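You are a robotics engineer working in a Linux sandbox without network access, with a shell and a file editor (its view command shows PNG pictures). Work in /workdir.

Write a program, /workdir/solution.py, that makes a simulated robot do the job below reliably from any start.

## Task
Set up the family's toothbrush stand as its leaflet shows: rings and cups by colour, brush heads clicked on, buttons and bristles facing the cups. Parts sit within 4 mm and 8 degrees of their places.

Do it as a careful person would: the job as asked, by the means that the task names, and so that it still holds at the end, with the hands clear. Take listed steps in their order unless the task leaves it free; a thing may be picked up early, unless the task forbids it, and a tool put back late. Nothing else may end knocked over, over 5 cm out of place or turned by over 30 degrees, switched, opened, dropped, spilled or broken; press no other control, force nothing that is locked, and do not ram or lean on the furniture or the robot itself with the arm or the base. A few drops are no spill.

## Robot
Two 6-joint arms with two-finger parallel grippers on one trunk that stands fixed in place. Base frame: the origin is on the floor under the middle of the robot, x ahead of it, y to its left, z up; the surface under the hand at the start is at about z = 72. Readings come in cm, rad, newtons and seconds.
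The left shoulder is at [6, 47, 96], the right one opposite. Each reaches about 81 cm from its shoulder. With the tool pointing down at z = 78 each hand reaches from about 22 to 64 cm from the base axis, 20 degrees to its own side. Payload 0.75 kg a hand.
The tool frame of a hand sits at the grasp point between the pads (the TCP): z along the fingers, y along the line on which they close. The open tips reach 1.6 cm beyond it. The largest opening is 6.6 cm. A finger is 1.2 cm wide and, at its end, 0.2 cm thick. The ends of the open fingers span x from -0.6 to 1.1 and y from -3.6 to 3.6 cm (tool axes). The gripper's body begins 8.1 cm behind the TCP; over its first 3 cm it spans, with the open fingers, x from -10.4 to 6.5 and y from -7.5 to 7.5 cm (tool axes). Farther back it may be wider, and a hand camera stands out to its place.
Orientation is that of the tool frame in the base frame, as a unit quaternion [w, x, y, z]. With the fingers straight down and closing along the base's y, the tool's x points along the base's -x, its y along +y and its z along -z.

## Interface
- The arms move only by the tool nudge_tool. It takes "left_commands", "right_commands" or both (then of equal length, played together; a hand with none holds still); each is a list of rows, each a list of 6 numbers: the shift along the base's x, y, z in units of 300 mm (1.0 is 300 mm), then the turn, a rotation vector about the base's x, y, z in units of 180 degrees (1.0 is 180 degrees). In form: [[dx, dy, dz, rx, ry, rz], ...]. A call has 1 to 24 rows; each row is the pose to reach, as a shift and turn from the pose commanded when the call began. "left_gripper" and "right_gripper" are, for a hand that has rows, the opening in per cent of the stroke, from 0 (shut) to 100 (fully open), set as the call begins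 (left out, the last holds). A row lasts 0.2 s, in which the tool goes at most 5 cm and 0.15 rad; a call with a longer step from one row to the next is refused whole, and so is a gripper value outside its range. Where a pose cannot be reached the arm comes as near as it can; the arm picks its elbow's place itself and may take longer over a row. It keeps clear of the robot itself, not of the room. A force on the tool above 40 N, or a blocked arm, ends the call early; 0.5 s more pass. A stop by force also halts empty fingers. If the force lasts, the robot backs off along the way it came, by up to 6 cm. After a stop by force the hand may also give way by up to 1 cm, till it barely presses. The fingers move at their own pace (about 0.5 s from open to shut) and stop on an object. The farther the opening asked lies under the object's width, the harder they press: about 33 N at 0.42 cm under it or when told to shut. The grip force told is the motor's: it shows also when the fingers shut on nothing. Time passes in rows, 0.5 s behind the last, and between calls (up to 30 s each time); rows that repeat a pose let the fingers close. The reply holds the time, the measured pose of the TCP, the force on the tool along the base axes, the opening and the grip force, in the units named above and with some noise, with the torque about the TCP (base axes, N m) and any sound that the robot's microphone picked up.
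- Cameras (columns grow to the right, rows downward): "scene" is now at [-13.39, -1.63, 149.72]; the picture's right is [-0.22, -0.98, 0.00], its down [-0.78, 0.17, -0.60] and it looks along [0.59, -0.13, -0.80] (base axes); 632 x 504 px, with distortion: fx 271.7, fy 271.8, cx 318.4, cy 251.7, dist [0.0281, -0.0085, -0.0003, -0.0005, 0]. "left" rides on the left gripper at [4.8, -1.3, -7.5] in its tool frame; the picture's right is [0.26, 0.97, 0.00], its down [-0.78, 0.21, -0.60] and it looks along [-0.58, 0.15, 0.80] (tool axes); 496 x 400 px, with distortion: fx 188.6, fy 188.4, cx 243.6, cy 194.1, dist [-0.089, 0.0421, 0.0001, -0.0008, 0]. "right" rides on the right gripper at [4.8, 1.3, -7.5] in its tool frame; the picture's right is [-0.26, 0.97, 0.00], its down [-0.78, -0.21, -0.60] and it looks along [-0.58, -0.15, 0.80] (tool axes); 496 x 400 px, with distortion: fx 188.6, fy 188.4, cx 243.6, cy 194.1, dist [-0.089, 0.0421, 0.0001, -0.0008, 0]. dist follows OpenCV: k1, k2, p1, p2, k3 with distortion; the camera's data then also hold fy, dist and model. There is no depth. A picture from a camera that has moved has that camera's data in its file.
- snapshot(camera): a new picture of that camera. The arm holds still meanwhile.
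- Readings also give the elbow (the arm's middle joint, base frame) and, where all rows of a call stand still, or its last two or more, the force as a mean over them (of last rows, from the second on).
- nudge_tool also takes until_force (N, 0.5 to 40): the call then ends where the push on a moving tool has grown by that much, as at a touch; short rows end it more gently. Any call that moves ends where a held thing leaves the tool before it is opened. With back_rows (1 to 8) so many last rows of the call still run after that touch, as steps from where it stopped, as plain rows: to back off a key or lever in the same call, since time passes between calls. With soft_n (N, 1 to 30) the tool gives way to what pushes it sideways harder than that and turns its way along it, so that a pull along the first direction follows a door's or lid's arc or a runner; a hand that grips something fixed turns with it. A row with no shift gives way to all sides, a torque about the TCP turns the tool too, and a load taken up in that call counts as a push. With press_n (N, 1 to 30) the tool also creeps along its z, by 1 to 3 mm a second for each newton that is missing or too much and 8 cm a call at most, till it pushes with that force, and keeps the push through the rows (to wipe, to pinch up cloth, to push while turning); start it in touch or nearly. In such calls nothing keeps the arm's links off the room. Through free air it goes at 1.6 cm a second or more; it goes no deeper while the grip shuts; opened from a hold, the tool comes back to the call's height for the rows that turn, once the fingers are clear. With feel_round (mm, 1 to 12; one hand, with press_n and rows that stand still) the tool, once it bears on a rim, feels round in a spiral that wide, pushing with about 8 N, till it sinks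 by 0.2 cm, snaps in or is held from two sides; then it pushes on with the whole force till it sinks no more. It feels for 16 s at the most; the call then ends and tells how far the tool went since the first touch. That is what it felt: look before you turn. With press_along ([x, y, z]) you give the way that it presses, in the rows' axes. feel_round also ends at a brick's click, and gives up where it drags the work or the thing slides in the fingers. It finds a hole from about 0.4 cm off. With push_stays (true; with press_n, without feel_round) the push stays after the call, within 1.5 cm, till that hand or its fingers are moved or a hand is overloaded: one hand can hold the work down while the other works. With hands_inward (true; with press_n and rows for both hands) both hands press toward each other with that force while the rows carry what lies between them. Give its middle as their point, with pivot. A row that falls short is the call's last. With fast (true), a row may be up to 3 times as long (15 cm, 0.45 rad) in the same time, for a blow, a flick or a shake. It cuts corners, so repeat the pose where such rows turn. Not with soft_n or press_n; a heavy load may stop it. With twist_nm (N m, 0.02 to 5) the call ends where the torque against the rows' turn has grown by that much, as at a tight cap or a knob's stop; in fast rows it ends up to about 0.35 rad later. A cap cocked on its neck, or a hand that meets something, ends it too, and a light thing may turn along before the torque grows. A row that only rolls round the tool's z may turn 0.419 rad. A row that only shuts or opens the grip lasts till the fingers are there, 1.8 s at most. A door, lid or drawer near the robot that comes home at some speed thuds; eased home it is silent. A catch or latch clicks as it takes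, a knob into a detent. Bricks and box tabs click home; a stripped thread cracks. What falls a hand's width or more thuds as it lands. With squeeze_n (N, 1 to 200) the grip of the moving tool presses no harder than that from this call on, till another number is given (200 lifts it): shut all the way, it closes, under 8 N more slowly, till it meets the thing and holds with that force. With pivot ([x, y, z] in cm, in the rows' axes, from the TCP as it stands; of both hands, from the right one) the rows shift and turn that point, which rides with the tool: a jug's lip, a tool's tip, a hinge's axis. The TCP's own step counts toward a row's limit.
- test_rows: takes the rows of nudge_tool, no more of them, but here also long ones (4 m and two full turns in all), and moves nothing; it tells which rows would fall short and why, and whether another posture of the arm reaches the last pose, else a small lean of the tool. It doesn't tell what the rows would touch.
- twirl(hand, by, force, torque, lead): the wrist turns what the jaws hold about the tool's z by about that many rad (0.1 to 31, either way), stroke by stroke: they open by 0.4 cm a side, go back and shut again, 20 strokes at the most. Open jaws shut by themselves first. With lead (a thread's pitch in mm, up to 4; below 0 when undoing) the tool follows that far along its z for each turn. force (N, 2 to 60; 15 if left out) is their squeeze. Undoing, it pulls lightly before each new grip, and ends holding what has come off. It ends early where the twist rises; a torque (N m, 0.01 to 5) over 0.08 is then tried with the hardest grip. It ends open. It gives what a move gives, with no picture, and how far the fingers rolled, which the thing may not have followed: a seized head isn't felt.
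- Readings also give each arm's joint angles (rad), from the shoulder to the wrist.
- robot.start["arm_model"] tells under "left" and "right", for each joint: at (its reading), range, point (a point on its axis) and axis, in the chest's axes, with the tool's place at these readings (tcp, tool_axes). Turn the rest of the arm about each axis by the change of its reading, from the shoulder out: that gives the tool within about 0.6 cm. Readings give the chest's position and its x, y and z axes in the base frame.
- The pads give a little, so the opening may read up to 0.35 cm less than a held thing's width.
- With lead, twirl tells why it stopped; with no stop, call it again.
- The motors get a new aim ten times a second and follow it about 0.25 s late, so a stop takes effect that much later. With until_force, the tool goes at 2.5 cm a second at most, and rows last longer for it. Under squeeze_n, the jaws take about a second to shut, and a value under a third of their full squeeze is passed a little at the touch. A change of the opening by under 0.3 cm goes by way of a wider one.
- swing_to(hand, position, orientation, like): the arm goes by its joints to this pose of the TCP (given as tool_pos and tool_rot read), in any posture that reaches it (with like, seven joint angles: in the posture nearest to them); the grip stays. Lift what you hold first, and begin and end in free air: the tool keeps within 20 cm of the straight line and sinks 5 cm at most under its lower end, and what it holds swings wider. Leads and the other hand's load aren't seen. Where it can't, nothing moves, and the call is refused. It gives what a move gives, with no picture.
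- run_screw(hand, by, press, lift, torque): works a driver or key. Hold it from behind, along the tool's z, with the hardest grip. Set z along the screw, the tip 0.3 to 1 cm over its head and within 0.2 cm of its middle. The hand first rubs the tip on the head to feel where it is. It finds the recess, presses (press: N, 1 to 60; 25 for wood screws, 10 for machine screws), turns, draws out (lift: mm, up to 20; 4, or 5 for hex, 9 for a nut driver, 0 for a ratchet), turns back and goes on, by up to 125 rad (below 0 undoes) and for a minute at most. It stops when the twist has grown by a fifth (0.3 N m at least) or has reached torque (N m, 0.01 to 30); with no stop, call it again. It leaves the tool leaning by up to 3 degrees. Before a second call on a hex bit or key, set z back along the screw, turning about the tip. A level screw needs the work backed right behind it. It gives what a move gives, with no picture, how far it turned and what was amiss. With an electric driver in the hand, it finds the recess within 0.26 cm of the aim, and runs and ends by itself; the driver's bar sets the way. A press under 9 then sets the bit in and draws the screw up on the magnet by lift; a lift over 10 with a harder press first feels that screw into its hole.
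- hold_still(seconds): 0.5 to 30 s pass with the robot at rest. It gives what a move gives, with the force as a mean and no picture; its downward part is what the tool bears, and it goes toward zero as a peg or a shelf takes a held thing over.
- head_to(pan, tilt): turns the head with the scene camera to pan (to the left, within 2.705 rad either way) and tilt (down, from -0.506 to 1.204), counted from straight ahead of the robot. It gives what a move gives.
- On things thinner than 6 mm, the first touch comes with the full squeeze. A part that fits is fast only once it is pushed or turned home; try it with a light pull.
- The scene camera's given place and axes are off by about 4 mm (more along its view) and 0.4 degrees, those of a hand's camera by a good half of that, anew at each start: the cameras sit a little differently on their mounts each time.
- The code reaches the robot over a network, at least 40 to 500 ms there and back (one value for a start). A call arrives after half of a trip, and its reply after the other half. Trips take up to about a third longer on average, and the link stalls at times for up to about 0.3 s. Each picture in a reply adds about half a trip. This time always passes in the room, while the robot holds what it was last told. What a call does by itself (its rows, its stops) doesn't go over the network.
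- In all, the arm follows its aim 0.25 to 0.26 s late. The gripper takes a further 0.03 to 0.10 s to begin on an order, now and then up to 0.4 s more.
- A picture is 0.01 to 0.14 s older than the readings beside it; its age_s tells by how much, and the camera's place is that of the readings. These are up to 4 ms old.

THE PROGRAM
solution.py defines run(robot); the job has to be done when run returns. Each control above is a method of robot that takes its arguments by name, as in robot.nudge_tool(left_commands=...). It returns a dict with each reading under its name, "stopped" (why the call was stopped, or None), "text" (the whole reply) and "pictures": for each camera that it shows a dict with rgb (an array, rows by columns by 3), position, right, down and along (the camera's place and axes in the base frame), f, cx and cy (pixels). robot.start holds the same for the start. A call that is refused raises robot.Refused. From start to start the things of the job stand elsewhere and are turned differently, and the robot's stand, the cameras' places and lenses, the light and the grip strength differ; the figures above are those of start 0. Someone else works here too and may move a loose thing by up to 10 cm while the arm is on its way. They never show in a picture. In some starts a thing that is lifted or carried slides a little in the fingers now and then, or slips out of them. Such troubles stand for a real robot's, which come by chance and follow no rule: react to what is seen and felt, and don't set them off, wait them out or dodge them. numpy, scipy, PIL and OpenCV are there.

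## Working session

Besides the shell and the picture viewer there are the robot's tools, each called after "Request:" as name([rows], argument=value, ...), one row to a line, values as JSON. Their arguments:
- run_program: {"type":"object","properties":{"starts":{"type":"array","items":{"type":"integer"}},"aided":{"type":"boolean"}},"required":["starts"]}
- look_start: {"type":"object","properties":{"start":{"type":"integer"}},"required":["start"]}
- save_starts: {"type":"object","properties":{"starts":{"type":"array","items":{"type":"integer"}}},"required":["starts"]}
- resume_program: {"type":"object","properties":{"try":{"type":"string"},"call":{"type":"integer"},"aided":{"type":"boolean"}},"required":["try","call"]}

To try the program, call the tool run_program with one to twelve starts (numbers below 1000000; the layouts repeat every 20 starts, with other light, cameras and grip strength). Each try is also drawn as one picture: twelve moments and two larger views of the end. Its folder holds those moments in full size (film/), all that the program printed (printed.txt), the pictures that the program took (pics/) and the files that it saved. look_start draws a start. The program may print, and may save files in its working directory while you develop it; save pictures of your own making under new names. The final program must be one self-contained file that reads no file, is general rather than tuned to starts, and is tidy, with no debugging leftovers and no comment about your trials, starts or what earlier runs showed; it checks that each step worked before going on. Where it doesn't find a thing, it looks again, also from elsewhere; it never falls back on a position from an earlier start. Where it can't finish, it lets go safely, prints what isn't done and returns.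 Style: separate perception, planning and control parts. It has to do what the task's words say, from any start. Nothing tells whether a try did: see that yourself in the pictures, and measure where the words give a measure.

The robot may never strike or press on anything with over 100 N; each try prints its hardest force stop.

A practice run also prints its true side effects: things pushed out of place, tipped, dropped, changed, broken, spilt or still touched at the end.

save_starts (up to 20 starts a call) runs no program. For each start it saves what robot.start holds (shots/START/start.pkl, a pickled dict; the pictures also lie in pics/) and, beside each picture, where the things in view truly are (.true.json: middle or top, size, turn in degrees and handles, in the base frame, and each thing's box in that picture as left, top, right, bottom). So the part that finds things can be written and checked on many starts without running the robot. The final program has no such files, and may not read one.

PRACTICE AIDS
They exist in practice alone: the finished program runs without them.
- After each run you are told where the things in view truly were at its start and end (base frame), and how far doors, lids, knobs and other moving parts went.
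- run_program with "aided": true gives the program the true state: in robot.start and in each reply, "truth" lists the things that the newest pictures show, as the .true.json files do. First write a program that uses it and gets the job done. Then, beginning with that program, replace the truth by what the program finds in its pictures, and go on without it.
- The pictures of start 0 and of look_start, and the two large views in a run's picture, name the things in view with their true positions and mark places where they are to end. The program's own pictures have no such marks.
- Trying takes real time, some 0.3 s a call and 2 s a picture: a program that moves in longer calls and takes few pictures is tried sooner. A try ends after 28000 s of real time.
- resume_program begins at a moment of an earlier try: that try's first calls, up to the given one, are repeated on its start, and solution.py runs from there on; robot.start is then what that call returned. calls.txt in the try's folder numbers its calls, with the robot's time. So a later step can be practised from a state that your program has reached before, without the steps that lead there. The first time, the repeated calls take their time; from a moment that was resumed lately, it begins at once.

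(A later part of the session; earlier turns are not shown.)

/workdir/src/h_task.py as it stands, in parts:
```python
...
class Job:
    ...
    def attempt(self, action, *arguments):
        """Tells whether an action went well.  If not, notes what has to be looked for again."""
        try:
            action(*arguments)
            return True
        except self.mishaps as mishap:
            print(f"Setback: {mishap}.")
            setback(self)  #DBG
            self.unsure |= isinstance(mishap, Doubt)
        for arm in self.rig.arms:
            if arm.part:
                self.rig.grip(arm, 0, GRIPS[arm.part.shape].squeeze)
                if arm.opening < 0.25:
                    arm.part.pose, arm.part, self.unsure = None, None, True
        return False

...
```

```bash
cd /workdir && diff /tmp/src_019/g_control.py src/g_control.py; diff /tmp/src_019/bb_shapes.py src/bb_shapes.py; ls /tmp/src_019 /tmp/src_020; ls runs | tr '\n' ' '; df -h /workdir /tmp | head
```

```text
20c20
<         self.part, self.in_hand = None, None
---
>         self.part = self.in_hand = self.gripped = None
48a49,51
>     def outward(self, point):
>         return unit((point - self.chain.shoulder) * LEVEL)
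> 
51,52c54
<         outward = unit((point - self.chain.shoulder) * [1, 1, 0])
<         return 0.4 * outward + 0.3 * self.hand * np.cross(outward, UP) - UP
---
>         return 0.4 * self.outward(point) + 0.3 * self.hand * np.cross(self.outward(point), UP) - UP
67c69
<             aims.append(self.rest_aim(q) + way * self.PLAY)
---
>             aims.append(np.clip(self.rest_aim(q) + way * self.PLAY, *(self.model.limits + [0.003, -0.003]).T))
69a72,82
>     def shift_for(self, point, move):
>         """The shift of the aim that makes a point riding with the tool move so, for all the big joints' play."""
>         lead, play = self.aim - self.rest_aim(self.joints), self.PLAY * [1, 1, 1, 0, 0, 0]
>         lead[3:] = 0
>         per_shift = np.linalg.inv(self.model.jacobian(self.aim, self.model.forward(self.aim)[:3, 3]))[:, :3]
>         per_turn, shift = self.chain.jacobian(self.joints, apply(self.tool, point))[:3], np.array(move)
>         for _ in range(12):
>             pull = lead + per_shift @ shift
>             shift += 0.7 * (move - per_turn @ (pull - np.clip(pull, np.minimum(-play, lead), np.maximum(play, lead))))
>         return shift
> 
178,179c191,192
<         way = arm.slant(target)
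<         for left in (0.75, 0.5, 0.25, 0):
---
>         way, target = arm.slant(target), target - 0.06 * arm.outward(target)
>         for left in (0.8, 0.55, 0.3, 0):
181c194,195
<             self.shift(arm, [miss / 2, miss] + [miss + way * 0.1, miss + way * 0.1 - UP * 0.6] * (left == 0))
---
>             moves = [miss / 2, miss] + [miss - UP * 0.1, miss - UP * 0.7] * (left == 0)
>             self.shift(arm, [arm.shift_for(point, move) for move in moves])
116c116
<     Patches and what may hide them are boxes (back, front, half width, height, half height).  tone rates
---
>     Patches and what may hide them are studs that point forward (back, front, y, z, radius).  tone rates
121,122c121
<         back, front, width, z, half = np.array(patches + others).T
<         self.walls = np.array([np.c_[back, -width, z - half], np.c_[front, width, z + half]])
---
>         self.studs = np.array(patches + others, np.float32)
124c123
<         self.middle = UP * z[:self.patches].mean()
---
>         self.middle = UP * self.studs[:self.patches, 3].mean()
128,130c127,134
<         near, far = (self.walls - eye)[:, :, None, None] / (points - eye + 1e-9)
<         enter, leave = np.minimum(near, far).max(axis=-1), np.maximum(near, far).min(axis=-1)
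<         enter[enter > leave] = np.inf
---
>         back, front, y, z, radius = (self.studs - np.r_[eye[0], eye, 0]).astype(np.float32).T[..., None, None]
>         dx, dy, dz = np.moveaxis(points - eye + 1e-6, -1, 0).astype(np.float32)
>         square = dy * dy + dz * dz
>         nearest = (y * dy + z * dz) / square
>         depth = nearest ** 2 - (y * y + z * z - radius ** 2) / square
>         half = np.sqrt(np.maximum(depth, 0))
>         enter = np.maximum(nearest - half, np.minimum(back / dx, front / dx))
>         enter[(depth < 0) | (enter > np.minimum(nearest + half, np.maximum(back / dx, front / dx)))] = np.inf
133a138,147
> def darkness(rgb):
>     light = rgb.sum(axis=-1)
>     return 2.2 - 2.8 * light / np.percentile(light + 1, 80, axis=0)
> 
> 
> def blueness(rgb):
>     blue = (rgb[..., 2] - rgb[..., 0]) / (rgb[..., 0] + 100)
>     return 1.8 * blue / max(np.percentile(blue, 96), 0.05) - 0.15
> 
> 
161,169c175,182
< SHOULDER, NECK_TOP, CLICK, CAP = 11.75, 12.65, 0.85, 2.5
< BUTTON = Mark([(1.15, 1.28, 0.5, 8.3, 0.28), (1.15, 1.28, 0.3, 8.3, 0.5)], [(-0.9, 0.9, 0.9, 8.3, 3), (-1.2, 1.2, 0.45, 8.3, 3)],
<               (0.95, 1.0, 0.8), lambda rgb: 2.2 - 2.8 * rgb.sum(axis=-1) / np.percentile(rgb.sum(axis=-1) + 1, 75))
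< BRISTLES = Mark([(0.33, 1.2, 0.45, z, 0.17) for z in (6.2, 6.9)],
<                 [(-0.3, 0.33, 0.6, 6.5, 1.1), (0.33, 1.2, 0.45, 6.55, 0.17)] + [(0.33, 1.2, 0.27, z, 0.17) for z in (5.85, 7.25)],
<                 (1.7, 1.5, 0), lambda rgb: 4.2 * np.log((rgb[..., 2] + 25) / (rgb[..., 0] + 25)) - 0.46)
< HANDLE = Shape("handle", [(0, 1.27), (8, 1.27), (10.4, 1.22), (SHOULDER - 0.1, 1.15), (SHOULDER, 1.1), (SHOULDER + 0.01, 0.66),
<                           (NECK_TOP - 0.12, 0.66), (NECK_TOP, 0.52), (NECK_TOP + 0.01, 0.18), (14.4, 0.18)],
<                rims=[(0.03, 1.26), (SHOULDER - 0.05, 1.14), (SHOULDER + 0.02, 0.66), (NECK_TOP - 0.06, 0.6)], mark=BUTTON)
---
> SHOULDER, NECK_TOP, CLICK, CAP = 11.8, 12.7, 0.9, 2.5
> BUTTON = Mark([(1.15, 1.28, -0.02, 8.3, 0.5)], [(-1.1, 1.1, 0, 8.3, 1.2)], (0.95, 1.0, 0.8), darkness)
> BRISTLES = Mark([(0.2, 1.04, y, z, 0.15) for y in (-0.3, 0, 0.3) for z in (6.2, 6.9)],
>                 [(0.2, 1.04, y, 6.55, 0.15) for y in (-0.3, 0, 0.3)] + [(0.2, 1.04, y, z, 0.15) for y in (-0.15, 0.15) for z in (5.85, 7.25)]
>                 + [(-0.3, 0.2, 0, z, 0.6) for z in (5.95, 6.5, 7)], (1.7, 1.5, 0), blueness)
> HANDLE = Shape("handle", [(0, 1.27), (8, 1.27), (10.4, 1.245), (SHOULDER - 0.1, 1.19), (SHOULDER, 1.15), (SHOULDER + 0.01, 0.69),
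>                           (NECK_TOP - 0.1, 0.69), (NECK_TOP, 0.55), (NECK_TOP + 0.01, 0.18), (14.4, 0.18)],
>                rims=[(0.03, 1.26), (SHOULDER - 0.03, 1.19), (SHOULDER + 0.02, 0.69), (NECK_TOP - 0.03, 0.63)], mark=BUTTON)
247c260,261
<     it was picked up, and faint if a mere glance can't tell that it is there.
---
>     it was put there, and faint if a mere glance can't tell that it is there.  misses are the tool poses
>     at which the fingers failed to get hold of it.
252a267
>         self.misses = []
298a314,317
>     def fixed(self, part):
>         """A part and what turns with it."""
>         return [part, self.bearer(part)] if part.clicked else [part]
> 
314a334,339
>     def tray_edge(self):
>         """Balls (x, y, z, radius) along the tray's edge."""
>         corners = np.c_[(self.tray_size - 0.2) * [(1, 1), (-1, 1), (-1, -1), (1, -1), (1, 1)], np.full(5, -0.3)]
>         points = apply(self.tray, join([line(a, b, 100) for a, b in itertools.pairwise(corners)])[0])
>         return np.c_[points, np.full(len(points), 0.28)]
> 
325c350,353
<         """Where a part comes to rest, by the pose of what bears it: its handle or else the stand."""
---
>         """Where a part comes to rest, by the pose of what bears it: its handle or else the stand.
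> 
>         A head that has yet to click on is lined up with its handle, for from then on they turn as one.
>         """
329,330c357,359
<             level = SHOULDER if part.shape is RING else NECK_TOP + CLICK * (not part.clicked)
<             return upright(apply(handle, UP * level), yaw_of(self.stand) + np.pi)
---
>             if part.shape is HEAD and not part.clicked:
>                 return upright(apply(handle, UP * (NECK_TOP + CLICK)), yaw_of(handle))
>             return upright(apply(handle, UP * (SHOULDER if part.shape is RING else NECK_TOP)), yaw_of(self.stand) + np.pi)
/tmp/src_019:
a_head.py
b_geometry.py
bb_shapes.py
c_camera.py
d_fit.py
e_find.py
f_plan.py
g_control.py
h_task.py

/tmp/src_020:
a_head.py
b_geometry.py
bb_shapes.py
c_camera.py
d_fit.py
e_find.py
f_plan.py
g_control.py
h_task.py
002_start1 003_start0 004_start0 004_start5 004_start6 004_start8 005_start0 006_start0 006_start5 007_start0 007_start11 007_start14 007_start6 008_start11 008_start14 009_start2 010_start2 011_start1 011_start13 011_start14 011_start17 011_start3 011_start5 011_start7 011_start9 012_start0 012_start1 012_start2 012_start7 013_start2 014_start2 015_start0 015_start1 015_start10 015_start2 015_start3 015_start7 016_start0 017_start0 017_start1 017_start7 018_start11 018_start13 018_start14 018_start25 018_start4 018_start46 019_start0 019_start11 019_start14 019_start19 019_start2 019_start4 019_start5 019_start8 020_start23 020_start26 020_start29 020_start30 020_start31 020_start32 020_start33 020_start34 020_start35 020_start36 020_start37 020_start38 Filesystem      Size  Used Avail Use% Mounted on
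/dev/vda        252G  2.2G   79G   3% /
/dev/vda        252G  2.2G   79G   3% /
```

```bash
cd /workdir && for r in runs/020_start*; do echo "== $r $(wc -l < $r/log.txt)"; grep -n -A1 -E "^Setback|^STOP|^Not done|The stand is|Error" $r/log.txt | grep -v "^--" | tr '\n' ' ' | sed 's/Setback: //g; s/  */ /g' | cut -c1-900; echo; done
```

```text
== runs/020_start23 372
67:the handle has moved. 68- at 374.3 176 290:the head wasn't gripped. 291- at 1560.6 707 296:the head wasn't gripped. 297- at 1614.3 727 302:the head wasn't gripped. 303- at 1672.4 746 308:the head wasn't gripped. 309- at 1708.3 760 314:the head wasn't gripped. 315- at 1758.0 779 320:the head wasn't gripped. 321- at 1811.6 799 324:the head has moved. 325- at 1850.9 813 330:the head wasn't gripped. 331- at 1914.2 834 370: raise RuntimeError("dev cap") 371:RuntimeError: dev cap 372- 

== runs/020_start26 567
122:the yellow cup isn't seen where it was. 123- at 592.3 318 567:The stand is set up. 

== runs/020_start29 675
21:the handle has moved. 22- at 87.4 49 379:STOP stopped in row 9 (right hand): the force on the tool passed its limit at 52 N (the readings are from after the stop); the commanded pose is now the measured one [] 380:the arm was stopped: stopped in row 9 (right hand): the force on the tool passed its limit at 52 N (the readings are from after the stop); the commanded pose is now the measured one. 381- at 1687.4 884 383:STOP stopped in row 6 (right hand): the force on the tool passed its limit at 53 N (the readings are from after the stop); the commanded pose is now the measured one [] 384:the arm was stopped: stopped in row 6 (right hand): the force on the tool passed its limit at 53 N (the readings are from after the stop); the commanded pose is now the measured one. 385- at 1692.6 888 387:STOP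 stopped in row 6 (right hand): the force on the tool passed its limit at 55 N (the readings a

== runs/020_start30 982
335:the head doesn't go into its place. 336- at 1247.5 648 449:a straight move is out of reach. 450- at 1393.5 752 455:the head isn't seen where it was put. 456- at 1423.8 764 576:the head doesn't go into its place. 577- at 1751.3 942 659:the head doesn't go into its place. 660- at 1914.1 1042 669:the head wasn't gripped. 670- at 1989.8 1077 755:the head doesn't go into its place. 756- at 2186.0 1194 847:the head doesn't go into its place. 848- at 2364.1 1304 937:the head doesn't go into its place. 938- at 2612.3 1437 980: raise RuntimeError("dev cap") 981:RuntimeError: dev cap 982- 

== runs/020_start31 724
295:the handle isn't seen in its place. 296- at 1371.6 646 351:a handle isn't found. 352- at 1444.5 686 393:a handle isn't found. 394- at 1541.3 724 436:a handle isn't found. 437- at 1637.6 762 583:no way was found for the left arm. 584- at 2146.4 1018 590:the blue ring isn't seen where it was. 591- at 2213.6 1037 670:the handle wasn't gripped. 671- at 2344.8 1091 676:the handle wasn't gripped. 677- at 2380.0 1108 682:the handle wasn't gripped. 683- at 2417.6 1125 722: raise RuntimeError("dev cap") 723:RuntimeError: dev cap 724- 

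== runs/020_start32 374
126:the green ring wasn't gripped. 127- at 676.4 325 187:the head wasn't gripped. 188- at 997.5 481 222:STOP stopped in row 10 (left hand): the force on the tool passed its limit at 48 N (the readings are from after the stop); the commanded pose is now the measured one [] 223:the arm was stopped: stopped in row 10 (left hand): the force on the tool passed its limit at 48 N (the readings are from after the stop); the commanded pose is now the measured one. 224- at 1158.2 560 226:STOP stopped in row 6 (left hand): the force on the tool passed its limit at 48 N (the readings are from after the stop); the commanded pose is now the measured one [] 227:the arm was stopped: stopped in row 6 (left hand): the force on the tool passed its limit at 48 N (the readings are from after the stop); the commanded pose is now the measured one. 228- at 1165.6 565 230:STOP stopped in row 6 (left hand): the f

== runs/020_start33 426
146:the green ring wasn't gripped. 147- at 684.4 354 151:the green ring isn't seen where it was. 152- at 708.1 362 191:the yellow ring isn't seen where it was. 192- at 1015.3 513 249:STOP stopped in row 8 (left hand): the force on the tool passed its limit at 46 N (the readings are from after the stop); the commanded pose is now the measured one [] 250:the arm was stopped: stopped in row 8 (left hand): the force on the tool passed its limit at 46 N (the readings are from after the stop); the commanded pose is now the measured one. 251- at 1345.5 679 253:STOP stopped in row 5 (left hand): the force on the tool passed its limit at 62 N (the readings are from after the stop); the commanded pose is now the measured one [] 254:the arm was stopped: stopped in row 5 (left hand): the force on the tool passed its limit at 62 N (the readings are from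 after the stop); the commanded pose is now the 

== runs/020_start34 312
115:the pink ring has moved. 116- at 509.5 244 121:the pink ring has moved. 122- at 528.3 253 127:the pink ring has moved. 128- at 555.7 262 133:the pink ring has moved. 134- at 574.5 271 139:the pink ring has moved. 140- at 602.3 280 145:the pink ring has moved. 146- at 621.5 289 243:STOP stopped in row 9 (left hand): the force on the tool passed its limit at 45 N (the readings are from after the stop); the commanded pose is now the measured one [] 244:the arm was stopped: stopped in row 9 (left hand): the force on the tool passed its limit at 45 N (the readings are from after the stop); the commanded pose is now the measured one. 245- at 1166.2 523 247:STOP stopped in row 6 (left hand): the force on the tool passed its limit at 44 N (the readings are from after the stop); the commanded pose is now the measured one [] 248:the arm was stopped: stopped in row 6 (left hand): the force on t

== runs/020_start35 685
41:STOP stopped in row 9 (left hand): the held thing left the tool; the commanded pose is now the measured one [] 42:the arm was stopped: stopped in row 9 (left hand): the held thing left the tool; the commanded pose is now the measured one. 43- at 209.0 101 151:a handle isn't found. 152- at 689.3 339 173:a handle isn't found. 174- at 775.8 377 199:a handle isn't found. 200- at 868.7 415 221:a handle isn't found. 222- at 955.2 453 683:Not done: the handle of the yellow place. 684:Not done: the ring of the yellow place. 685:Not done: the head of the yellow place. 

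== runs/020_start36 404
97:the handle isn't seen in the hand. 98- at 391.7 221 126:the handle isn't seen in the hand. 127- at 435.1 257 131:the handle isn't seen where it was put. 132- at 460.6 271 155:a handle isn't found. 156- at 524.1 314 179:a handle isn't found. 180- at 604.5 352 202:no grasp is found for the handle. 203- at 678.8 390 276:a straight move is out of reach. 277- at 1093.7 601 339:STOP stopped in row 11 (right hand): the force on the tool passed its limit at 47 N (the readings are from after the stop); the commanded pose is now the measured one [] 340:the arm was stopped: stopped in row 11 (right hand): the force on the tool passed its limit at 47 N (the readings are from after the stop); the commanded pose is now the measured one. 341- at 1347.8 734 343:STOP stopped in row 6 (right hand): the force on the tool passed its limit at 54 N (the readings are from after the stop); the commanded pose

== runs/020_start37 572
24:STOP stopped in row 6 (left hand): the held thing left the tool; the commanded pose is now the measured one [] 25:the arm was stopped: stopped in row 6 (left hand): the held thing left the tool; the commanded pose is now the measured one. 26- at 117.1 57 110:the handle has moved. 111- at 503.7 246 135:STOP None ["left hand out of reach, approached as far as the arm can: row 1 (row 1: the arm can't take that pose from this posture; short by 0.0 cm and 0.052 rad)"] 136:the arm was stopped: out of reach. 137- at 572.4 286 160:the handle has moved. 161- at 685.5 339 209:the handle isn't seen where it was put. 210- at 930.9 456 494:STOP stopped in row 7 (right hand): the force on the tool passed its limit at 49 N (the readings are from after the stop); the commanded pose is now the measured one [] 495:the arm was stopped: stopped in row 7 (right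 hand): the force on the tool passed its limi

== runs/020_start38 575
280:the head isn't seen where it was put. 281- at 1348.6 663 342:STOP stopped in row 9 (left hand): the force on the tool passed its limit at 43 N (the readings are from after the stop); the commanded pose is now the measured one [] 343:the arm was stopped: stopped in row 9 (left hand): the force on the tool passed its limit at 43 N (the readings are from after the stop); the commanded pose is now the measured one. 344- at 1668.9 827 346:STOP stopped in row 6 (left hand): the force on the tool passed its limit at 49 N (the readings are from after the stop); the commanded pose is now the measured one [] 347:the arm was stopped: stopped in row 6 (left hand): the force on the tool passed its limit at 49 N (the readings are from after the stop); the commanded pose is now the measured one. 348- at 1674.5 831 350:STOP stopped in row 6 (left hand): the force on the tool passed its limit at 44 N
```

```bash
cd /workdir && cat dev/t62.py; echo ------; cat dev/t93.py; echo -----; cat dev/t103.py; echo ----; cat dev/t104.py; cat dev/sub.py
```

```text
# finder on the first survey of recorded runs
exec(open('/workdir/dev/lib.py').read())
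import builtins
quiet='-v' not in sys.argv
for r in [a for a in sys.argv[1:] if a!='-v']:
    L,arms,head,w=replay(r);V=[view_at(L,arms,head,i) for i in range(len(L)) if L[i][0]=='snapshot' and i<pickle.load(open(r+'/dumps.pkl','rb'))[0]['call']]
    for p in w.parts:p.pose=None
    t0=time.time()
    if quiet:print=lambda *a:None
    find_parts(w,V);print=builtins.print
    print(r[5:],'%.0fs'%(time.time()-t0),compare(w,int(r.split('start')[1])),flush=True)
------
exec(open('/workdir/dev/lib.py').read())
import zlib
R={}
for c in pickle.loads(zlib.decompress(open('/tmp/seat%s.pkl'%sys.argv[1],'rb').read())):
    t=time.time();p,m=turn_to_mark(c['shape'],c['pose'],c['views'],slide=.48 if c['shape'] is HEAD else .08)
    R.setdefault(c['shape'].kind,[]).append((np.degrees(yaw_of(inverse(c['pose'])@p)),m,time.time()-t))
for k,r in R.items():r=np.array(r);print(k,len(r),'mean',r.mean(0).round(2),'sd',r.std(0).round(2),'max',np.abs(r[:,0]).max().round(1),'min merit',r[:,1].min().round(2))
-----
# closed-loop smoke test of the task logic on a kinematic fake robot, perception stubbed by truth
exec(open('/workdir/dev/t30.py').read().split("if __name__")[0])
exec(open('/workdir/dev/dbg.py').read().split('def angles')[1].join(['def angles','']).split('def dump')[0])
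import types
def dump(*a):pass
def setback(j):pass
DEBUG.update(t=0,recorder=types.SimpleNamespace(log=[]))
class Fake:
    class Refused(Exception):pass
    def __init__(s):
        s.start=st;s.q={a.side:a.reading.copy() for a in arms};s.model={a.side:a.model for a in arms};s.open={k:6.6 for k in SIDES};s.aim={k:v.copy() for k,v in s.q.items()};s.t=0;s.heard=None;s.job=None
    def reply(s):
        r=dict(t=s.t,stopped=None,text='',heard=s.heard);s.heard=None
        for k in SIDES:
            if s.job:
                a=s.job.rig.arms[k=='right'];gap=s.aim[k]-a.rest_aim(s.q[k])+a.bias;s.q[k]=s.q[k]+gap-np.clip(gap,-a.PLAY,a.PLAY)
            q=s.q[k];r.update({k+'_joint angles':np.insert(q,2,0),k+'_tool_pos':s.model[k].forward(q)[:3,3],k+'_opening':s.open[k],k+'_contact_force':[0,0,0]})
        return r
    def swing_to(s,hand,position,orientation,like):
        s.aim[hand]=s.model[hand].refine(make_pose(position,Rotation.from_quat(np.roll(orientation,-1)).as_matrix()),s.q[hand]);return s.reply()
    def nudge_tool(s,**o):
        for k in SIDES:
            if k+'_commands' in o:
                T=s.model[k].forward(s.aim[k]);s.t+=.2*len(o[k+'_commands'])+.5
                for row in o[k+'_commands']:
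                    s.aim[k]=s.model[k].refine(make_pose(T[:3,3]+np.array(row[:3])*30,rotation(np.array(row[3:])*np.pi)@T[:3,:3]),s.aim[k]);s.reply()
            if k+'_gripper' in o:s.open[k]=o[k+'_gripper']*.066 or s.width
        return s.reply()
    def snapshot(s,camera):
        p=dict(st['pictures'][camera])
        if camera!='scene':
            a=s.job.rig.arms[camera=='right'];T=a.model.forward(s.q[camera])@a.eye.mount;p.update(position=T[:3,3],right=T[:3,0],down=T[:3,1],along=T[:3,2])
        return dict(pictures={camera:p})
def fit_of(pose):return types.SimpleNamespace(pose=pose.copy(),support=.7,mark=.9,count=100,spread=.1)
rng=np.random.default_rng(0)
locate=lambda w,p,pose,*a,**k:fit_of(pose)
locate_held=lambda w,p,tool,g,v:fit_of(tool@g)
locate_goal=lambda w,p,v:(w.goal(p),v)
locate_seated=lambda w,p,v:fit_of(upright(w.goal(p)[:3,3],yaw_of(p.pose)+rng.normal()*.04))
gone=lambda *a:[]
_roll=roll_of_held
def roll_of_held(pose,view):_roll(pose,view);return .02
_take=Worker.take
def take(s,arm,part,access):R.width=width_at(part.shape,access.grasp);_take(s,arm,part,access)
Worker.take=take
_press=Rig.press
def press(s,arm,point,forces):
    arm.part.clicked=rng.random()<.7;_press(s,arm,point,forces[:1])
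Rig.press=press
R=Fake();job=Job(R);R.job=job;w=true_world(int(sys.argv[1]));job.world.__dict__.update(w.__dict__);job.scout.get_bearings=lambda:None;job.scout.search=lambda:None
print(job.do(),R.t)
----
import re,glob,sys,numpy as np
np.set_printoptions(precision=1,suppress=True,linewidth=170,floatmode='fixed')
for run in sys.argv[1:]:
    G=[];per={}
    for f in sorted(glob.glob('runs/%s_start*/log.txt'%run)):
        L=open(f).read().split('\n');last='';first=True
        for i,l in enumerate(L):
            if not l.startswith(' ') and not l.startswith('Setback'): last=l;first=True
            if re.match(r'   glide 0\.(75|8) ',l) and i+4<len(L) and 'glide 0 ' in L[i+3]:
                v=np.array([[float(x) for x in re.findall(r'\[(.*?)\]',x)[0].split()] for x in L[i:i+4]])
                kind=[k for k in('handle','head','tube','cup') if k in last]
                if first and kind:G.append((kind[0],v,'down' in L[i+4],'down' in L[i+4] or 'down' in L[i+5]));per.setdefault(f[14:16],[]).append(v)
                first=False
    V=np.array([g[1] for g in G]);print(run,len(V))
    for k in range(4):print(' stage',k,'mean',V[:,k].mean(0),'sd',V[:,k].std(0),'lat rms %.2f'%np.sqrt((V[:,k,:2]**2).sum(1).mean()),'z pct',np.percentile(V[:,k,2],[2,10,50,90]))
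    for kind in('handle','head','tube','cup'):
        g=[x for x in G if x[0]==kind];print('  ',kind,len(g),'first try',sum(x[2] for x in g),'with again',sum(x[3] for x in g))
    print('   per start z0,z1,z2:',{k:np.array(v)[:,:3,2].mean(0).round(1).tolist() for k,v in per.items()})
    for k in range(4):print('   stage',k,'lat pct',np.percentile(np.linalg.norm(V[:,k,:2],axis=1),[25,50,75,90]),'|z| pct',np.percentile(np.abs(V[:,k,2]),[25,50,75,90]))
    ok=np.array([g[3] for g in G]);print('   ok final lat',np.percentile(np.linalg.norm(V[ok,3,:2],axis=1),[25,50,75,90]),'final z',np.percentile(V[ok,3,2],[0,5,25,50,75]))
    print('   head final z',np.sort([g[1][3,2] for g in G if g[0]=='head']))
def sub(p,*pairs):
    p='/workdir/src/'+p;s=open(p).read()
    for a,b in pairs:
        assert s.count(a)==1,(p,a,s.count(a));s=s.replace(a,b)
    open(p,'w').write(s)
def cut(p,a,b,new):
    p='/workdir/src/'+p;s=open(p).read();i=s.index(a);j=s.index(b,i) if b else len(s)
    open(p,'w').write(s[:i]+new+s[j:])
```

```bash
cd /workdir && sed -n 108,150p runs/020_start34/log.txt | cut -c1-200; echo ....; sed -n 19,60p runs/020_start35/log.txt | cut -c1-200; echo ....; sed -n 18,50p runs/020_start37/log.txt | cut -c1-200
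```

```text
   down [0.8 1.5 0.4] [-3.  -2.5  1.3] 448.6 219
   goal fit 0.41 n 878 spread 0.09 [0.03 0.08 0.05] [array([-0.01,  0.01,  0.04]), array([ 0.02,  0.08, -0.02]), array([-0.03,  0.03,  0.02]), array([ 0.04, -0.07, -0.  ])]
   seat handle 0.47 mark 0.80 n 611 fronts 2 aside 0.19 above -0.12 lean 0.3 turn 0.8 481.2 235
pink ring 1 left staged 4.9 h-0 t0 h-170 t0 481.2 235
   presence riB:10/4
   presence riB:9/4
   seen 0.74 n 78 [0.09 0.07 0.43] lean 24.2 509.5 244
Setback: the pink ring has moved.
   at 509.5 244
pink ring 1 left final 1.0 h162 t16 h-50 t35 509.5 244
   presence riB:9/4
   presence riB:8/5
   seen 0.68 n 82 [-0.09 -0.16 -0.34] lean 24.4 528.3 253
Setback: the pink ring has moved.
   at 528.3 253
pink ring 1 left staged 5.2 h-0 t0 h-170 t0 528.3 253
   presence riB:9/2
   presence riB:9/4
   seen 0.80 n 78 [0.12 0.13 0.32] lean 21.6 555.7 262
Setback: the pink ring has moved.
   at 555.7 262
pink ring 1 left final 0.6 h161 t16 h-50 t35 555.7 262
   presence riB:9/4
   presence riB:8/4
   seen 0.61 n 83 [-0.14 -0.14 -0.33] lean 21.6 574.5 271
Setback: the pink ring has moved.
   at 574.5 271
pink ring 1 left staged 5.1 h0 t0 h-170 t0 574.5 271
   presence riB:10/4
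   presence riB:9/4
   seen 0.79 n 78 [0.12 0.15 0.34] lean 23.1 602.3 280
Setback: the pink ring has moved.
   at 602.3 280
pink ring 1 left final 1.0 h162 t17 h-50 t35 602.3 280
   presence riB:9/4
   presence riB:9/4
   seen 0.68 n 82 [ 0.03 -0.19 -0.12] lean 22.2 621.5 289
Setback: the pink ring has moved.
   at 621.5 289
pink ring 1 left final 6.7 h160 t14 h-30 t15 621.5 289
   presence riB:9/4
   presence riB:8/2
   seen 0.65 n 82 [ 0.02  0.05 -0.  ] lean 0.1 639.4 297
....
handle 1 left final 3.5 h14 t35 h-10 t35 62.5 41
   seen 0.60 n 189 [0.04 0.17 0.02] lean 0.4 104.3 49
   at grasp [ 0.2 -0.4 -0.7]
   gripped 2.45 2.5 [-0.5 -0.4 -1.2] 52
   held 0.62 n 159 spread 0.04 [ 0.27 -0.06 -0.24] [ 0.7  1.4 -0.5] 2.45
   held 0.65 n 163 spread 0.04 [-0.07  0.14  0.39] [-0.6 -1.3  0.5] 2.46
   goal fit 0.38 n 584 spread 0.04 [-0.03 -0.13 -0.02] [array([ 0., -0., -0.]), array([-0.07,  0.03, -0.01])]
   held 0.53 n 286 spread 0.03 [-0.02  0.01  0.05] [ 0.   0.2 -0. ] 2.46
   hover aside 0.19 above 0.14 lean 0.1 turn -0.3 133.3 63
   glide 0.8 [0.6 2.  1. ] [ 5.8 -4.   1.5]
   glide 0.55 [ 1.1 -1.   0.3] [-9.1  7.2 -0.5]
   glide 0.3 [-0.4  0.6  1. ] [ 6.6 -5.6  0. ]
   glide 0 [ 1.9  1.4 -9.5] [ 5.7 -3.   0.1]
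   down [4.4 1.6 0. ] [0.4 0.1 1. ] 142.2 68
   goal fit 0.46 n 1098 spread 0.09 [0.01 0.13 0.11] [array([-0.  , -0.06,  0.1 ]), array([ 0.05,  0.09, -0.05]), array([-0.04, -0.05,  0.1 ]), array([-0.  ,  0.1 , -0.08])]
   seat handle 0.53 mark 0.86 n 626 fronts 2 aside 0.07 above -0.24 lean 0.4 turn 0.8 166.4 81
handle 2 left final 8.2 h-43 t50 h-30 t50 166.4 81
   seen 0.63 n 176 [-0.04  0.23  0.04] lean 0.5 187.0 92
   at grasp [ 0.2  1.3 -0.7]
   gripped 2.45 2.5 [-0.1  1.7 -1.3] 95
   held 0.51 n 100 spread 0.06 [ 0.12  0.2  -0.05] [-0.5  1.2  0.6] 1.23
   SOUND thud
STOP stopped in row 9 (left hand): the held thing left the tool; the commanded pose is now the measured one []
Setback: the arm was stopped: stopped in row 9 (left hand): the held thing left the tool; the commanded pose is now the measured one.
   at 209.0 101
  cand handle 0.35 sup 0.29 mark 0.02 n 1307 lean 0 [81.  34.5 71.7]
  cand handle 0.30 sup 0.17 mark 0.11 n 1341 lean 2 [80.7 31.9 71.9]
  cand handle 0.29 sup 0.22 mark 0.29 n 1334 lean 1 [81.  27.8 71.7]
  cand handle 0.27 sup 0.14 mark 0.36 n 1339 lean 2 [80.9 -2.4 71.8]
  cand handle 0.27 sup 0.08 mark 0.23 n 1204 lean 1 [ 57.8 -22.8  71.8]
  cand handle 0.27 sup 0.18 mark 0.46 n 1341 lean 1 [81.   1.1 71.9]
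  cand handle 0.35 sup 0.29 mark 0.02 n 1307 lean 0 [81.  34.5 71.7]
  cand handle 0.30 sup 0.17 mark 0.11 n 1341 lean 2 [80.7 31.9 71.9]
  cand handle 0.29 sup 0.22 mark 0.29 n 1334 lean 1 [81.  27.8 71.7]
  cand handle 0.27 sup 0.14 mark 0.36 n 1339 lean 2 [80.9 -2.4 71.8]
  cand handle 0.39 sup 0.16 mark 0.11 n 1234 lean 89 [81.5 25.2 72.8]
  cand handle 0.32 sup 0.09 mark 0.05 n 1221 lean 84 [81.8  3.2 72.4]
  cand handle 0.31 sup 0.02 mark 0.00 n 951 lean 90 [ 19.3 -45.9  73.3]
  cand handle 0.30 sup 0.05 mark 0.16 n 1035 lean 92 [ 19.3 -25.3  73.6]
  cand handle 0.30 sup 0.20 mark 0.07 n 1097 lean 91 [63.1 -3.3 76.4]
  cand handle 0.28 sup 0.16 mark 0.00 n 1152 lean 90 [ 40.8 -56.1  72.6]
  cand handle 0.28 sup 0.08 mark 0.06 n 1131 lean 93 [ 30.2 -56.1  72.6]
....
  cand yellow ring 0.67 sup 0.64 mark 0.00 n 587 lean 5 [29.9 -2.  73.2]
handle 1 left final 4.8 h17 t50 h-10 t50 59.4 41
   seen 0.59 n 183 [-0.01 -0.03  0.05] lean 0.4 102.7 50
   at grasp [ 0.2  0.  -1.3]
   gripped 2.48 2.5 [-0.1  0.4 -1.4] 53
   held 0.62 n 133 spread 0.06 [ 0.19 -0.02 -0.26] [ 0.6  2.  -0.8] 2.48
STOP stopped in row 6 (left hand): the held thing left the tool; the commanded pose is now the measured one []
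Setback: the arm was stopped: stopped in row 6 (left hand): the held thing left the tool; the commanded pose is now the measured one.
   at 117.1 57
  cand handle 0.32 sup 0.08 mark 0.00 n 1045 lean 0 [81.2 52.5 72.2]
  cand handle 0.28 sup 0.10 mark 0.61 n 947 lean 0 [ 19.8 -58.4  72.3]
  cand handle 0.28 sup 0.19 mark 0.43 n 1202 lean 1 [ 81.  -22.6  72.2]
  cand handle 0.28 sup 0.15 mark 0.05 n 1337 lean 1 [81.2 -3.2 72.3]
  cand handle 0.28 sup 0.14 mark 0.08 n 1163 lean 1 [80.6 -8.1 72.3]
  cand handle 0.28 sup 0.18 mark 0.21 n 1190 lean 1 [ 81.2 -10.5  72.3]
  cand handle 0.32 sup 0.08 mark 0.00 n 1045 lean 0 [81.2 52.5 72.2]
  cand handle 0.28 sup 0.10 mark 0.61 n 947 lean 0 [ 19.8 -58.4  72.3]
  cand handle 0.28 sup 0.19 mark 0.43 n 1202 lean 1 [ 81.  -22.6  72.2]
  cand handle 0.28 sup 0.15 mark 0.05 n 1337 lean 1 [81.2 -3.2 72.3]
  cand handle 0.33 sup 0.03 mark 0.48 n 932 lean 92 [ 19.1 -46.1  73.8]
  cand handle 0.33 sup 0.16 mark 0.06 n 1152 lean 95 [ 81.  -15.6  74.4]
  cand handle 0.33 sup 0.14 mark 0.06 n 1204 lean 87 [81.3  3.8 73.3]
  cand handle 0.31 sup 0.16 mark 0.24 n 1227 lean 91 [80.5 -5.8 73.4]
  cand handle 0.31 sup 0.13 mark 0.22 n 1163 lean 90 [ 81.5 -18.4  73.7]
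  cand handle 0.29 sup 0.04 mark 0.00 n 1079 lean 86 [ 19.1 -37.   73.2]
  cand handle 0.29 sup 0.04 mark 0.04 n 965 lean 90 [ 18.8 -25.   73.4]
  cand handle 0.29 sup 0.11 mark 0.13 n 1205 lean 90 [ 80.3 -12.7  73.4]
  cand handle 0.29 sup 0.25 mark 0.39 n 1344 lean 87 [ 82.  -25.4  72.8]
  cand handle 0.28 sup 0.10 mark 0.07 n 1269 lean 87 [81.6 -4.3 73.2]
  cand handle 0.55 sup 0.15 mark 0.15 n 1124 lean 3 [57.4  1.7 73.5]
handle 1 left final 5.5 h-71 t42 h-60 t42 185.6 99
   seen 0.46 n 192 [ 0.03 -0.    0.03] lean 0.2 225.1 106
   at grasp [-1.4 -0.3 -1.3]
```

```bash
cd /workdir && sed -n 72,135p runs/020_start36/log.txt | cut -c1-200; echo ...; sed -n 160,212p runs/020_start37/log.txt | cut -c1-180
```

```text
   glide 0.8 [-2.   0.   0.2] [ 0.7 -1.   1.8]
   glide 0.55 [-0.7 -0.4 -1.8] [-6.8  3.5  0. ]
   glide 0.3 [0.9 0.1 0.7] [-7.3  4.1  0.9]
   glide 0 [-1.3 -2.1 -6.9] [ 1.9 -2.2  1.3]
   down [-1.9 -2.3  1.3] [-3.5  2.5  1.7] 301.5 168
   goal fit 0.45 n 865 spread 0.09 [0.08 0.07 0.06] [array([-0.04,  0.  ,  0.1 ]), array([-0.09,  0.04,  0.1 ]), array([ 0.03, -0.02, -0.1 ]), array([ 0.16,  0.02, -0.07])]
   seat handle 0.53 mark 0.78 n 617 fronts 2 aside 0.07 above -0.14 lean 0.8 turn 1.2 331.7 184
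handle 3 right final 0.9 h64 t35 h10 t35 331.7 184
   seen 0.55 n 181 [ 0.   -0.1   0.05] lean 0.5 351.0 195
   at grasp [ 0.2 -0.8  0.2]
   gripped 2.51 2.54 [ 0.1 -1.1 -0. ] 198
   held 0.45 n 125 spread 0.04 [ 0.69 -0.09  0.53] [ 0.8  1.5 -0.6] 2.5
   held 0.32 n 124 spread 0.04 [-0.75  0.02 -0.47] [-0.5 -2.4  0.4] 2.5
   goal fit 0.46 n 503 spread 0.04 [ 0.02 -0.06  0.09] [array([-0.,  0.,  0.]), array([ 0.03, -0.13, -0.18])]
   held 0.30 n 265 spread 0.02 [-0.68  0.04 -0.47] [-0.8 -1.2  0.6] 2.5
   hover aside 0.21 above 0.25 lean 0.4 turn 0.4 381.7 211
   goal fit 0.45 n 503 spread 0.04 [ 0.03 -0.05  0.11] [array([0., 0., 0.]), array([ 0.03, -0.14, -0.19])]
   held 0.30 n 258 spread 0.02 [-0.69  0.04 -0.46] [-0.8 -1.5  0.6] 2.5
   hover aside 0.28 above 0.25 lean 0.5 turn 0.3 384.2 214
   goal fit 0.46 n 498 spread 0.04 [ 0.04 -0.02  0.09] [array([0., 0., 0.]), array([ 0.02, -0.15, -0.18])]
   held 0.31 n 263 spread 0.02 [-0.75  0.03 -0.46] [-0.7 -1.7  0.5] 2.5
   hover aside 0.10 above 0.27 lean 0.2 turn -0.3 386.9 217
   goal fit 0.45 n 495 spread 0.04 [ 0.04 -0.02  0.05] [array([0., 0., 0.]), array([ 0.02, -0.14, -0.13])]
   held 0.29 n 261 spread 0.02 [-0.65  0.04 -0.51] [-0.7 -0.8  0.5] 2.5
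   hover aside 0.20 above 0.30 lean 0.4 turn 0.1 389.3 220
Setback: the handle isn't seen in the hand.
   at 391.7 221
   held 0.30 n 125 spread 0.05 [-0.82  0.05 -0.5 ] [-1.  -2.7  0.7] 2.5
   held 0.31 n 120 spread 0.04 [-0.85  0.03 -0.59] [-0.5 -3.   0.4] 2.5
   goal fit 0.44 n 495 spread 0.04 [ 0.04 -0.03  0.08] [array([0., 0., 0.]), array([ 0.04, -0.11, -0.17])]
   held 0.29 n 278 spread 0.03 [-0.48  0.07 -0.78] [-1.1  1.9  0.9] 2.5
   hover aside 0.30 above 0.22 lean 0.6 turn 0.3 411.0 233
   goal fit 0.45 n 496 spread 0.04 [ 0.01 -0.04  0.07] [array([-0.,  0.,  0.]), array([ 0.07, -0.12, -0.18])]
   held 0.32 n 267 spread 0.03 [-0.62  0.03 -0.52] [-0.6 -0.9  0.5] 2.5
   hover aside 0.24 above 0.25 lean 0.5 turn 0.1 413.4 236
   goal fit 0.45 n 497 spread 0.04 [ 0.01 -0.04  0.1 ] [array([-0.,  0.,  0.]), array([ 0.08, -0.13, -0.2 ])]
   held 0.34 n 285 spread 0.02 [ 0.13 -0.02  0.05] [-0.2  1.9  0.2] 2.5
   hover aside 0.15 above 0.10 lean 1.5 turn 0.2 415.8 239
   glide 0.8 [ 2.5 -0.4  4.8] [2.8 2.  8.7]
   glide 0.55 [ 4.  -0.2  6.9] [ 3.2  1.6 11.9]
   glide 0.3 [4.5 1.4 8.6] [ 2.6  0.4 16.2]
   glide 0 [5.6 3.6 9.4] [-0.5 -0.1 22. ]
   goal fit 0.44 n 503 spread 0.04 [ 0.06 -0.05  0.11] [array([0., 0., 0.]), array([ 0.04, -0.07, -0.16])]
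   held 0.36 n 272 spread 0.02 [-0.81 -0.01 -0.51] [ 0.  -4.1  0. ] 2.49
   hover aside 0.20 above 0.71 lean 3.9 turn -0.2 424.6 247
   goal fit 0.44 n 509 spread 0.04 [0.05 0.03 0.15] [array([0., 0., 0.]), array([ 0.03, -0.16, -0.17])]
   held 0.33 n 276 spread 0.02 [ 0.25  0.07 -0.07] [-0.6  1.9  0.4] 2.49
   hover aside 0.36 above 0.61 lean 0.8 turn -0.3 427.8 250
   goal fit 0.45 n 514 spread 0.04 [ 0.03 -0.03  0.11] [array([-0.,  0.,  0.]), array([ 0.04, -0.13, -0.17])]
   held 0.32 n 276 spread 0.02 [ 0.18  0.1  -0.16] [-0.9  1.8  0.6] 2.49
   hover aside 0.44 above 0.63 lean 0.8 turn 0.4 430.2 253
   goal fit 0.45 n 509 spread 0.04 [ 0.04 -0.    0.08] [array([-0.,  0.,  0.]), array([ 0.04, -0.13, -0.14])]
   held 0.32 n 276 spread 0.02 [ 0.26  0.1  -0.09] [-1.   2.   0.7] 2.49
   hover aside 0.46 above 0.67 lean 1.0 turn 0.1 432.6 256
Setback: the handle isn't seen in the hand.
   at 435.1 257
   held 0.28 n 123 spread 0.04 [-0.07  0.03  0.02] [-0.4 -0.4  0.3] 2.49
   held 0.05 n 123 spread 0.35 [-0.1   0.24  0.01] [-0.9 -0.1  0.6] 2.5
   staged 0.09 [ 0.16 -0.37  0.  ] 460.6 271
Setback: the handle isn't seen where it was put.
   at 460.6 271
  cand handle 0.34 sup 0.11 mark 0.62 n 980 lean 1 [ 19.7 -56.9  72. ]
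  cand handle 0.28 sup 0.09 mark 0.00 n 1001 lean 0 [ 28.7 -57.5  72. ]
  cand handle 0.27 sup 0.17 mark 0.20 n 1204 lean 0 [80.7  8.2 71.9]
...
Setback: the handle has moved.
   at 685.5 339
handle 0 left final 2.3 h-60 t42 h-60 t35 685.5 339
   seen 0.42 n 146 [ 0.05 -0.09  0.04] lean 1.1 704.8 352
   at grasp [ 0.3  0.2 -0.7]
   gripped 2.41 2.54 [-0.3  1.6 -1.6] 356
   held 0.49 n 132 spread 0.04 [ 0.45  0.02 -0.27] [ 1.6  2.2 -1.1] 2.41
   held 0.48 n 133 spread 0.04 [-0.01 -0.01 -0.  ] [ 0.1 -0.1 -0. ] 2.41
   goal fit 0.37 n 898 spread 0.04 [-0.09  0.19  0.05] [array([0., 0., 0.]), array([-0.11, -0.04,  0.04])]
   held 0.48 n 259 spread 0.02 [ 0.21 -0.04 -1.18] [ 0.4  6.6 -0.6] 2.41
   hover aside 0.67 above 1.28 lean 6.3 turn -0.4 746.6 369
   goal fit 0.35 n 928 spread 0.03 [-0.1   0.2   0.06] [array([0., 0., 0.]), array([-0.12, -0.05,  0.03])]
   held 0.49 n 256 spread 0.02 [ 0.02 -0.01 -0.03] [-0.1  0.   0.1] 2.41
   hover aside 0.10 above -0.09 lean 0.3 turn 0.1 752.0 372
   glide 0.8 [0.5 1.5 0.1] [ 3.4 -2.2 -1.6]
   glide 0.55 [ 1.6 -0.6  2.1] [-6.2  4.6  0.6]
   glide 0.3 [-0.3 -0.7  1.6] [ 2.3 -1.2  1.2]
   glide 0 [-0.6 -1.7 -5.7] [-5.5  3.7  2.5]
   down [-0.2 -1.7 -0. ] [-2.7  0.7 -1.1] 761.0 377
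   goal fit 0.43 n 1085 spread 0.10 [-0.09 -0.04  0.07] [array([ 0.05, -0.  ,  0.06]), array([0.02, 0.07, 0.03]), array([ 0.04, -0.15, -0.1 ]), array([-0.17,  0.06,  0.05])]
   seat handle 0.49 mark 0.84 n 577 fronts 2 aside 0.10 above -0.19 lean 0.2 turn 1.6 791.0 391
  cand handle 0.30 sup 0.04 mark 0.00 n 1041 lean 0 [81.4 52.8 72.3]
  cand handle 0.28 sup 0.16 mark 0.30 n 1204 lean 1 [ 81.  -16.7  72.2]
  cand handle 0.28 sup 0.19 mark 0.01 n 1105 lean 1 [ 80.8 -10.7  72.3]
  cand handle 0.28 sup 0.18 mark 0.38 n 1235 lean 1 [ 81.3 -23.2  72.3]
  cand handle 0.27 sup 0.15 mark 0.27 n 1238 lean 0 [81.  -7.7 72.3]
  cand handle 0.27 sup 0.12 mark 0.33 n 1211 lean 0 [81.   6.6 72.3]
  cand handle 0.30 sup 0.04 mark 0.00 n 1041 lean 0 [81.4 52.8 72.3]
  cand handle 0.28 sup 0.16 mark 0.30 n 1204 lean 1 [ 81.  -16.7  72.2]
  cand handle 0.28 sup 0.19 mark 0.01 n 1105 lean 1 [ 80.8 -10.7  72.3]
  cand handle 0.28 sup 0.18 mark 0.38 n 1235 lean 1 [ 81.3 -23.2  72.3]
  cand handle 0.33 sup 0.19 mark 0.00 n 1126 lean 94 [ 80.7 -15.7  74.5]
  cand handle 0.33 sup 0.10 mark 0.13 n 1195 lean 86 [80.4  3.9 73.4]
  cand handle 0.33 sup 0.02 mark 0.38 n 973 lean 91 [ 19.3 -46.1  73.6]
  cand handle 0.32 sup 0.15 mark 0.15 n 1255 lean 93 [80.5 -6.2 74.4]
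  cand handle 0.32 sup 0.15 mark 0.01 n 1137 lean 89 [ 81.7 -18.4  73.2]
  cand handle 0.31 sup 0.05 mark 0.05 n 1003 lean 90 [19.1 29.1 73.8]
  cand handle 0.31 sup 0.03 mark 0.00 n 1052 lean 96 [19.3 41.8 74.4]
  cand handle 0.30 sup 0.28 mark 0.55 n 1111 lean 91 [ 82.  -25.9  73.5]
  cand handle 0.30 sup 0.03 mark 0.01 n 1194 lean 94 [ 18.7 -44.4  74.3]
  cand handle 0.29 sup 0.49 mark 0.00 n 1254 lean 77 [66.1  9.2 73.2]
handle 3 left staged 13.0 h-35 t38 h0 t42F 859.5 432
   seen 0.55 n 193 [-0.27  0.25 -0.02] lean 1.3 892.6 440
   at grasp [-1.1 -0.5 -1.4]
   gripped 2.56 2.5 [-5.3 -6.  -2. ] 443
   held 0.31 n 117 spread 0.07 [ 0.18 -0.17  0.13] [0.8 2.2 0.7] 2.5
   held 0.52 n 121 spread 0.07 [ 0.26 -0.08  0.09] [1.1 2.2 0.9] 2.49
   SOUND thud
   staged 0.03 [-0.05  0.04 -0.01] 930.9 456
Setback: the handle isn't seen where it was put.
   at 930.9 456
  cand handle 0.32 sup 0.07 mark 0.00 n 1012 lean 1 [81.1 52.6 72.2]
  cand handle 0.30 sup 0.06 mark 0.58 n 966 lean 0 [ 20.3 -57.1  72.3]
```

View /workdir/runs/020_start37/film.png

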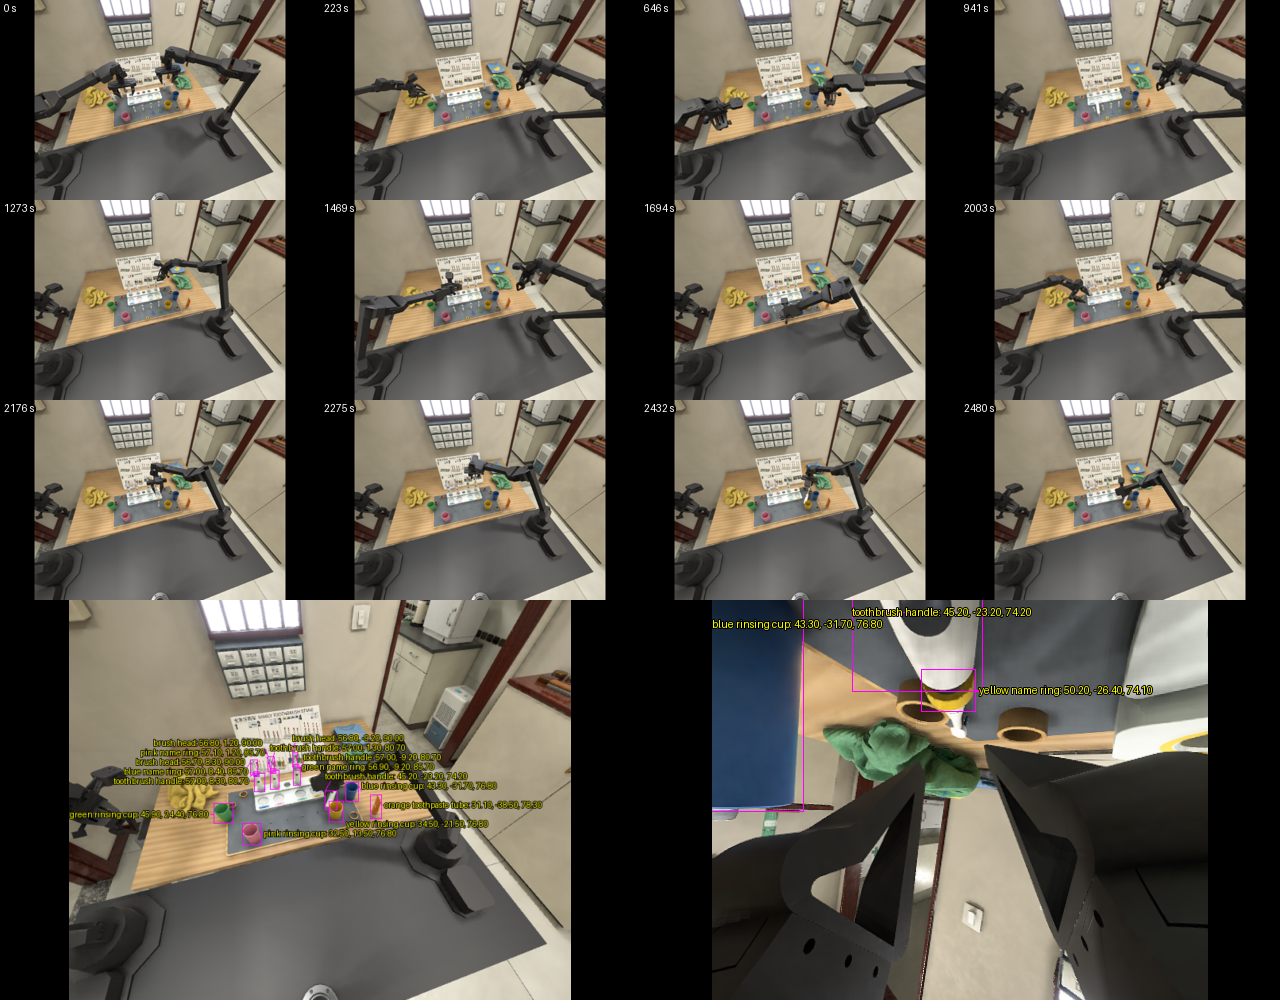

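```bash
cd /workdir && ls runs/020_start37 runs/018_start4 start0/pics shots/0/pics; sed -n 1,20p runs/020_start37/calls.txt | cut -c1-200; cat runs/020_start37/printed.txt | head -60 | cut -c1-400
```

```text
runs/018_start4:
calls.txt
dumps.pkl
film.png
log.pkl
log.txt
printed.txt
solution.py

runs/020_start37:
calls.txt
dumps.pkl
film.png
log.txt
printed.txt
solution.py

shots/0/pics:
000_left.json
000_left.png
000_left.true.json
000_right.json
000_right.png
000_right.true.json
000_scene.json
000_scene.png
000_scene.true.json

start0/pics:
000_left.json
000_left.png
000_right.json
000_right.png
000_scene.json
000_scene.png
1 1.0 s swing_to
2 1.9 s swing_to
3 2.1 s snapshot
4 2.5 s snapshot
5 5.4 s nudge_tool
6 8.8 s nudge_tool
7 9.0 s snapshot
8 9.3 s snapshot
9 12.7 s nudge_tool
10 12.9 s snapshot
11 13.3 s snapshot
12 16.6 s nudge_tool
13 16.8 s snapshot
14 17.1 s snapshot
15 20.9 s nudge_tool
16 24.4 s nudge_tool
17 28.6 s nudge_tool
18 28.8 s snapshot
19 29.2 s snapshot
20 32.9 s nudge_tool
```

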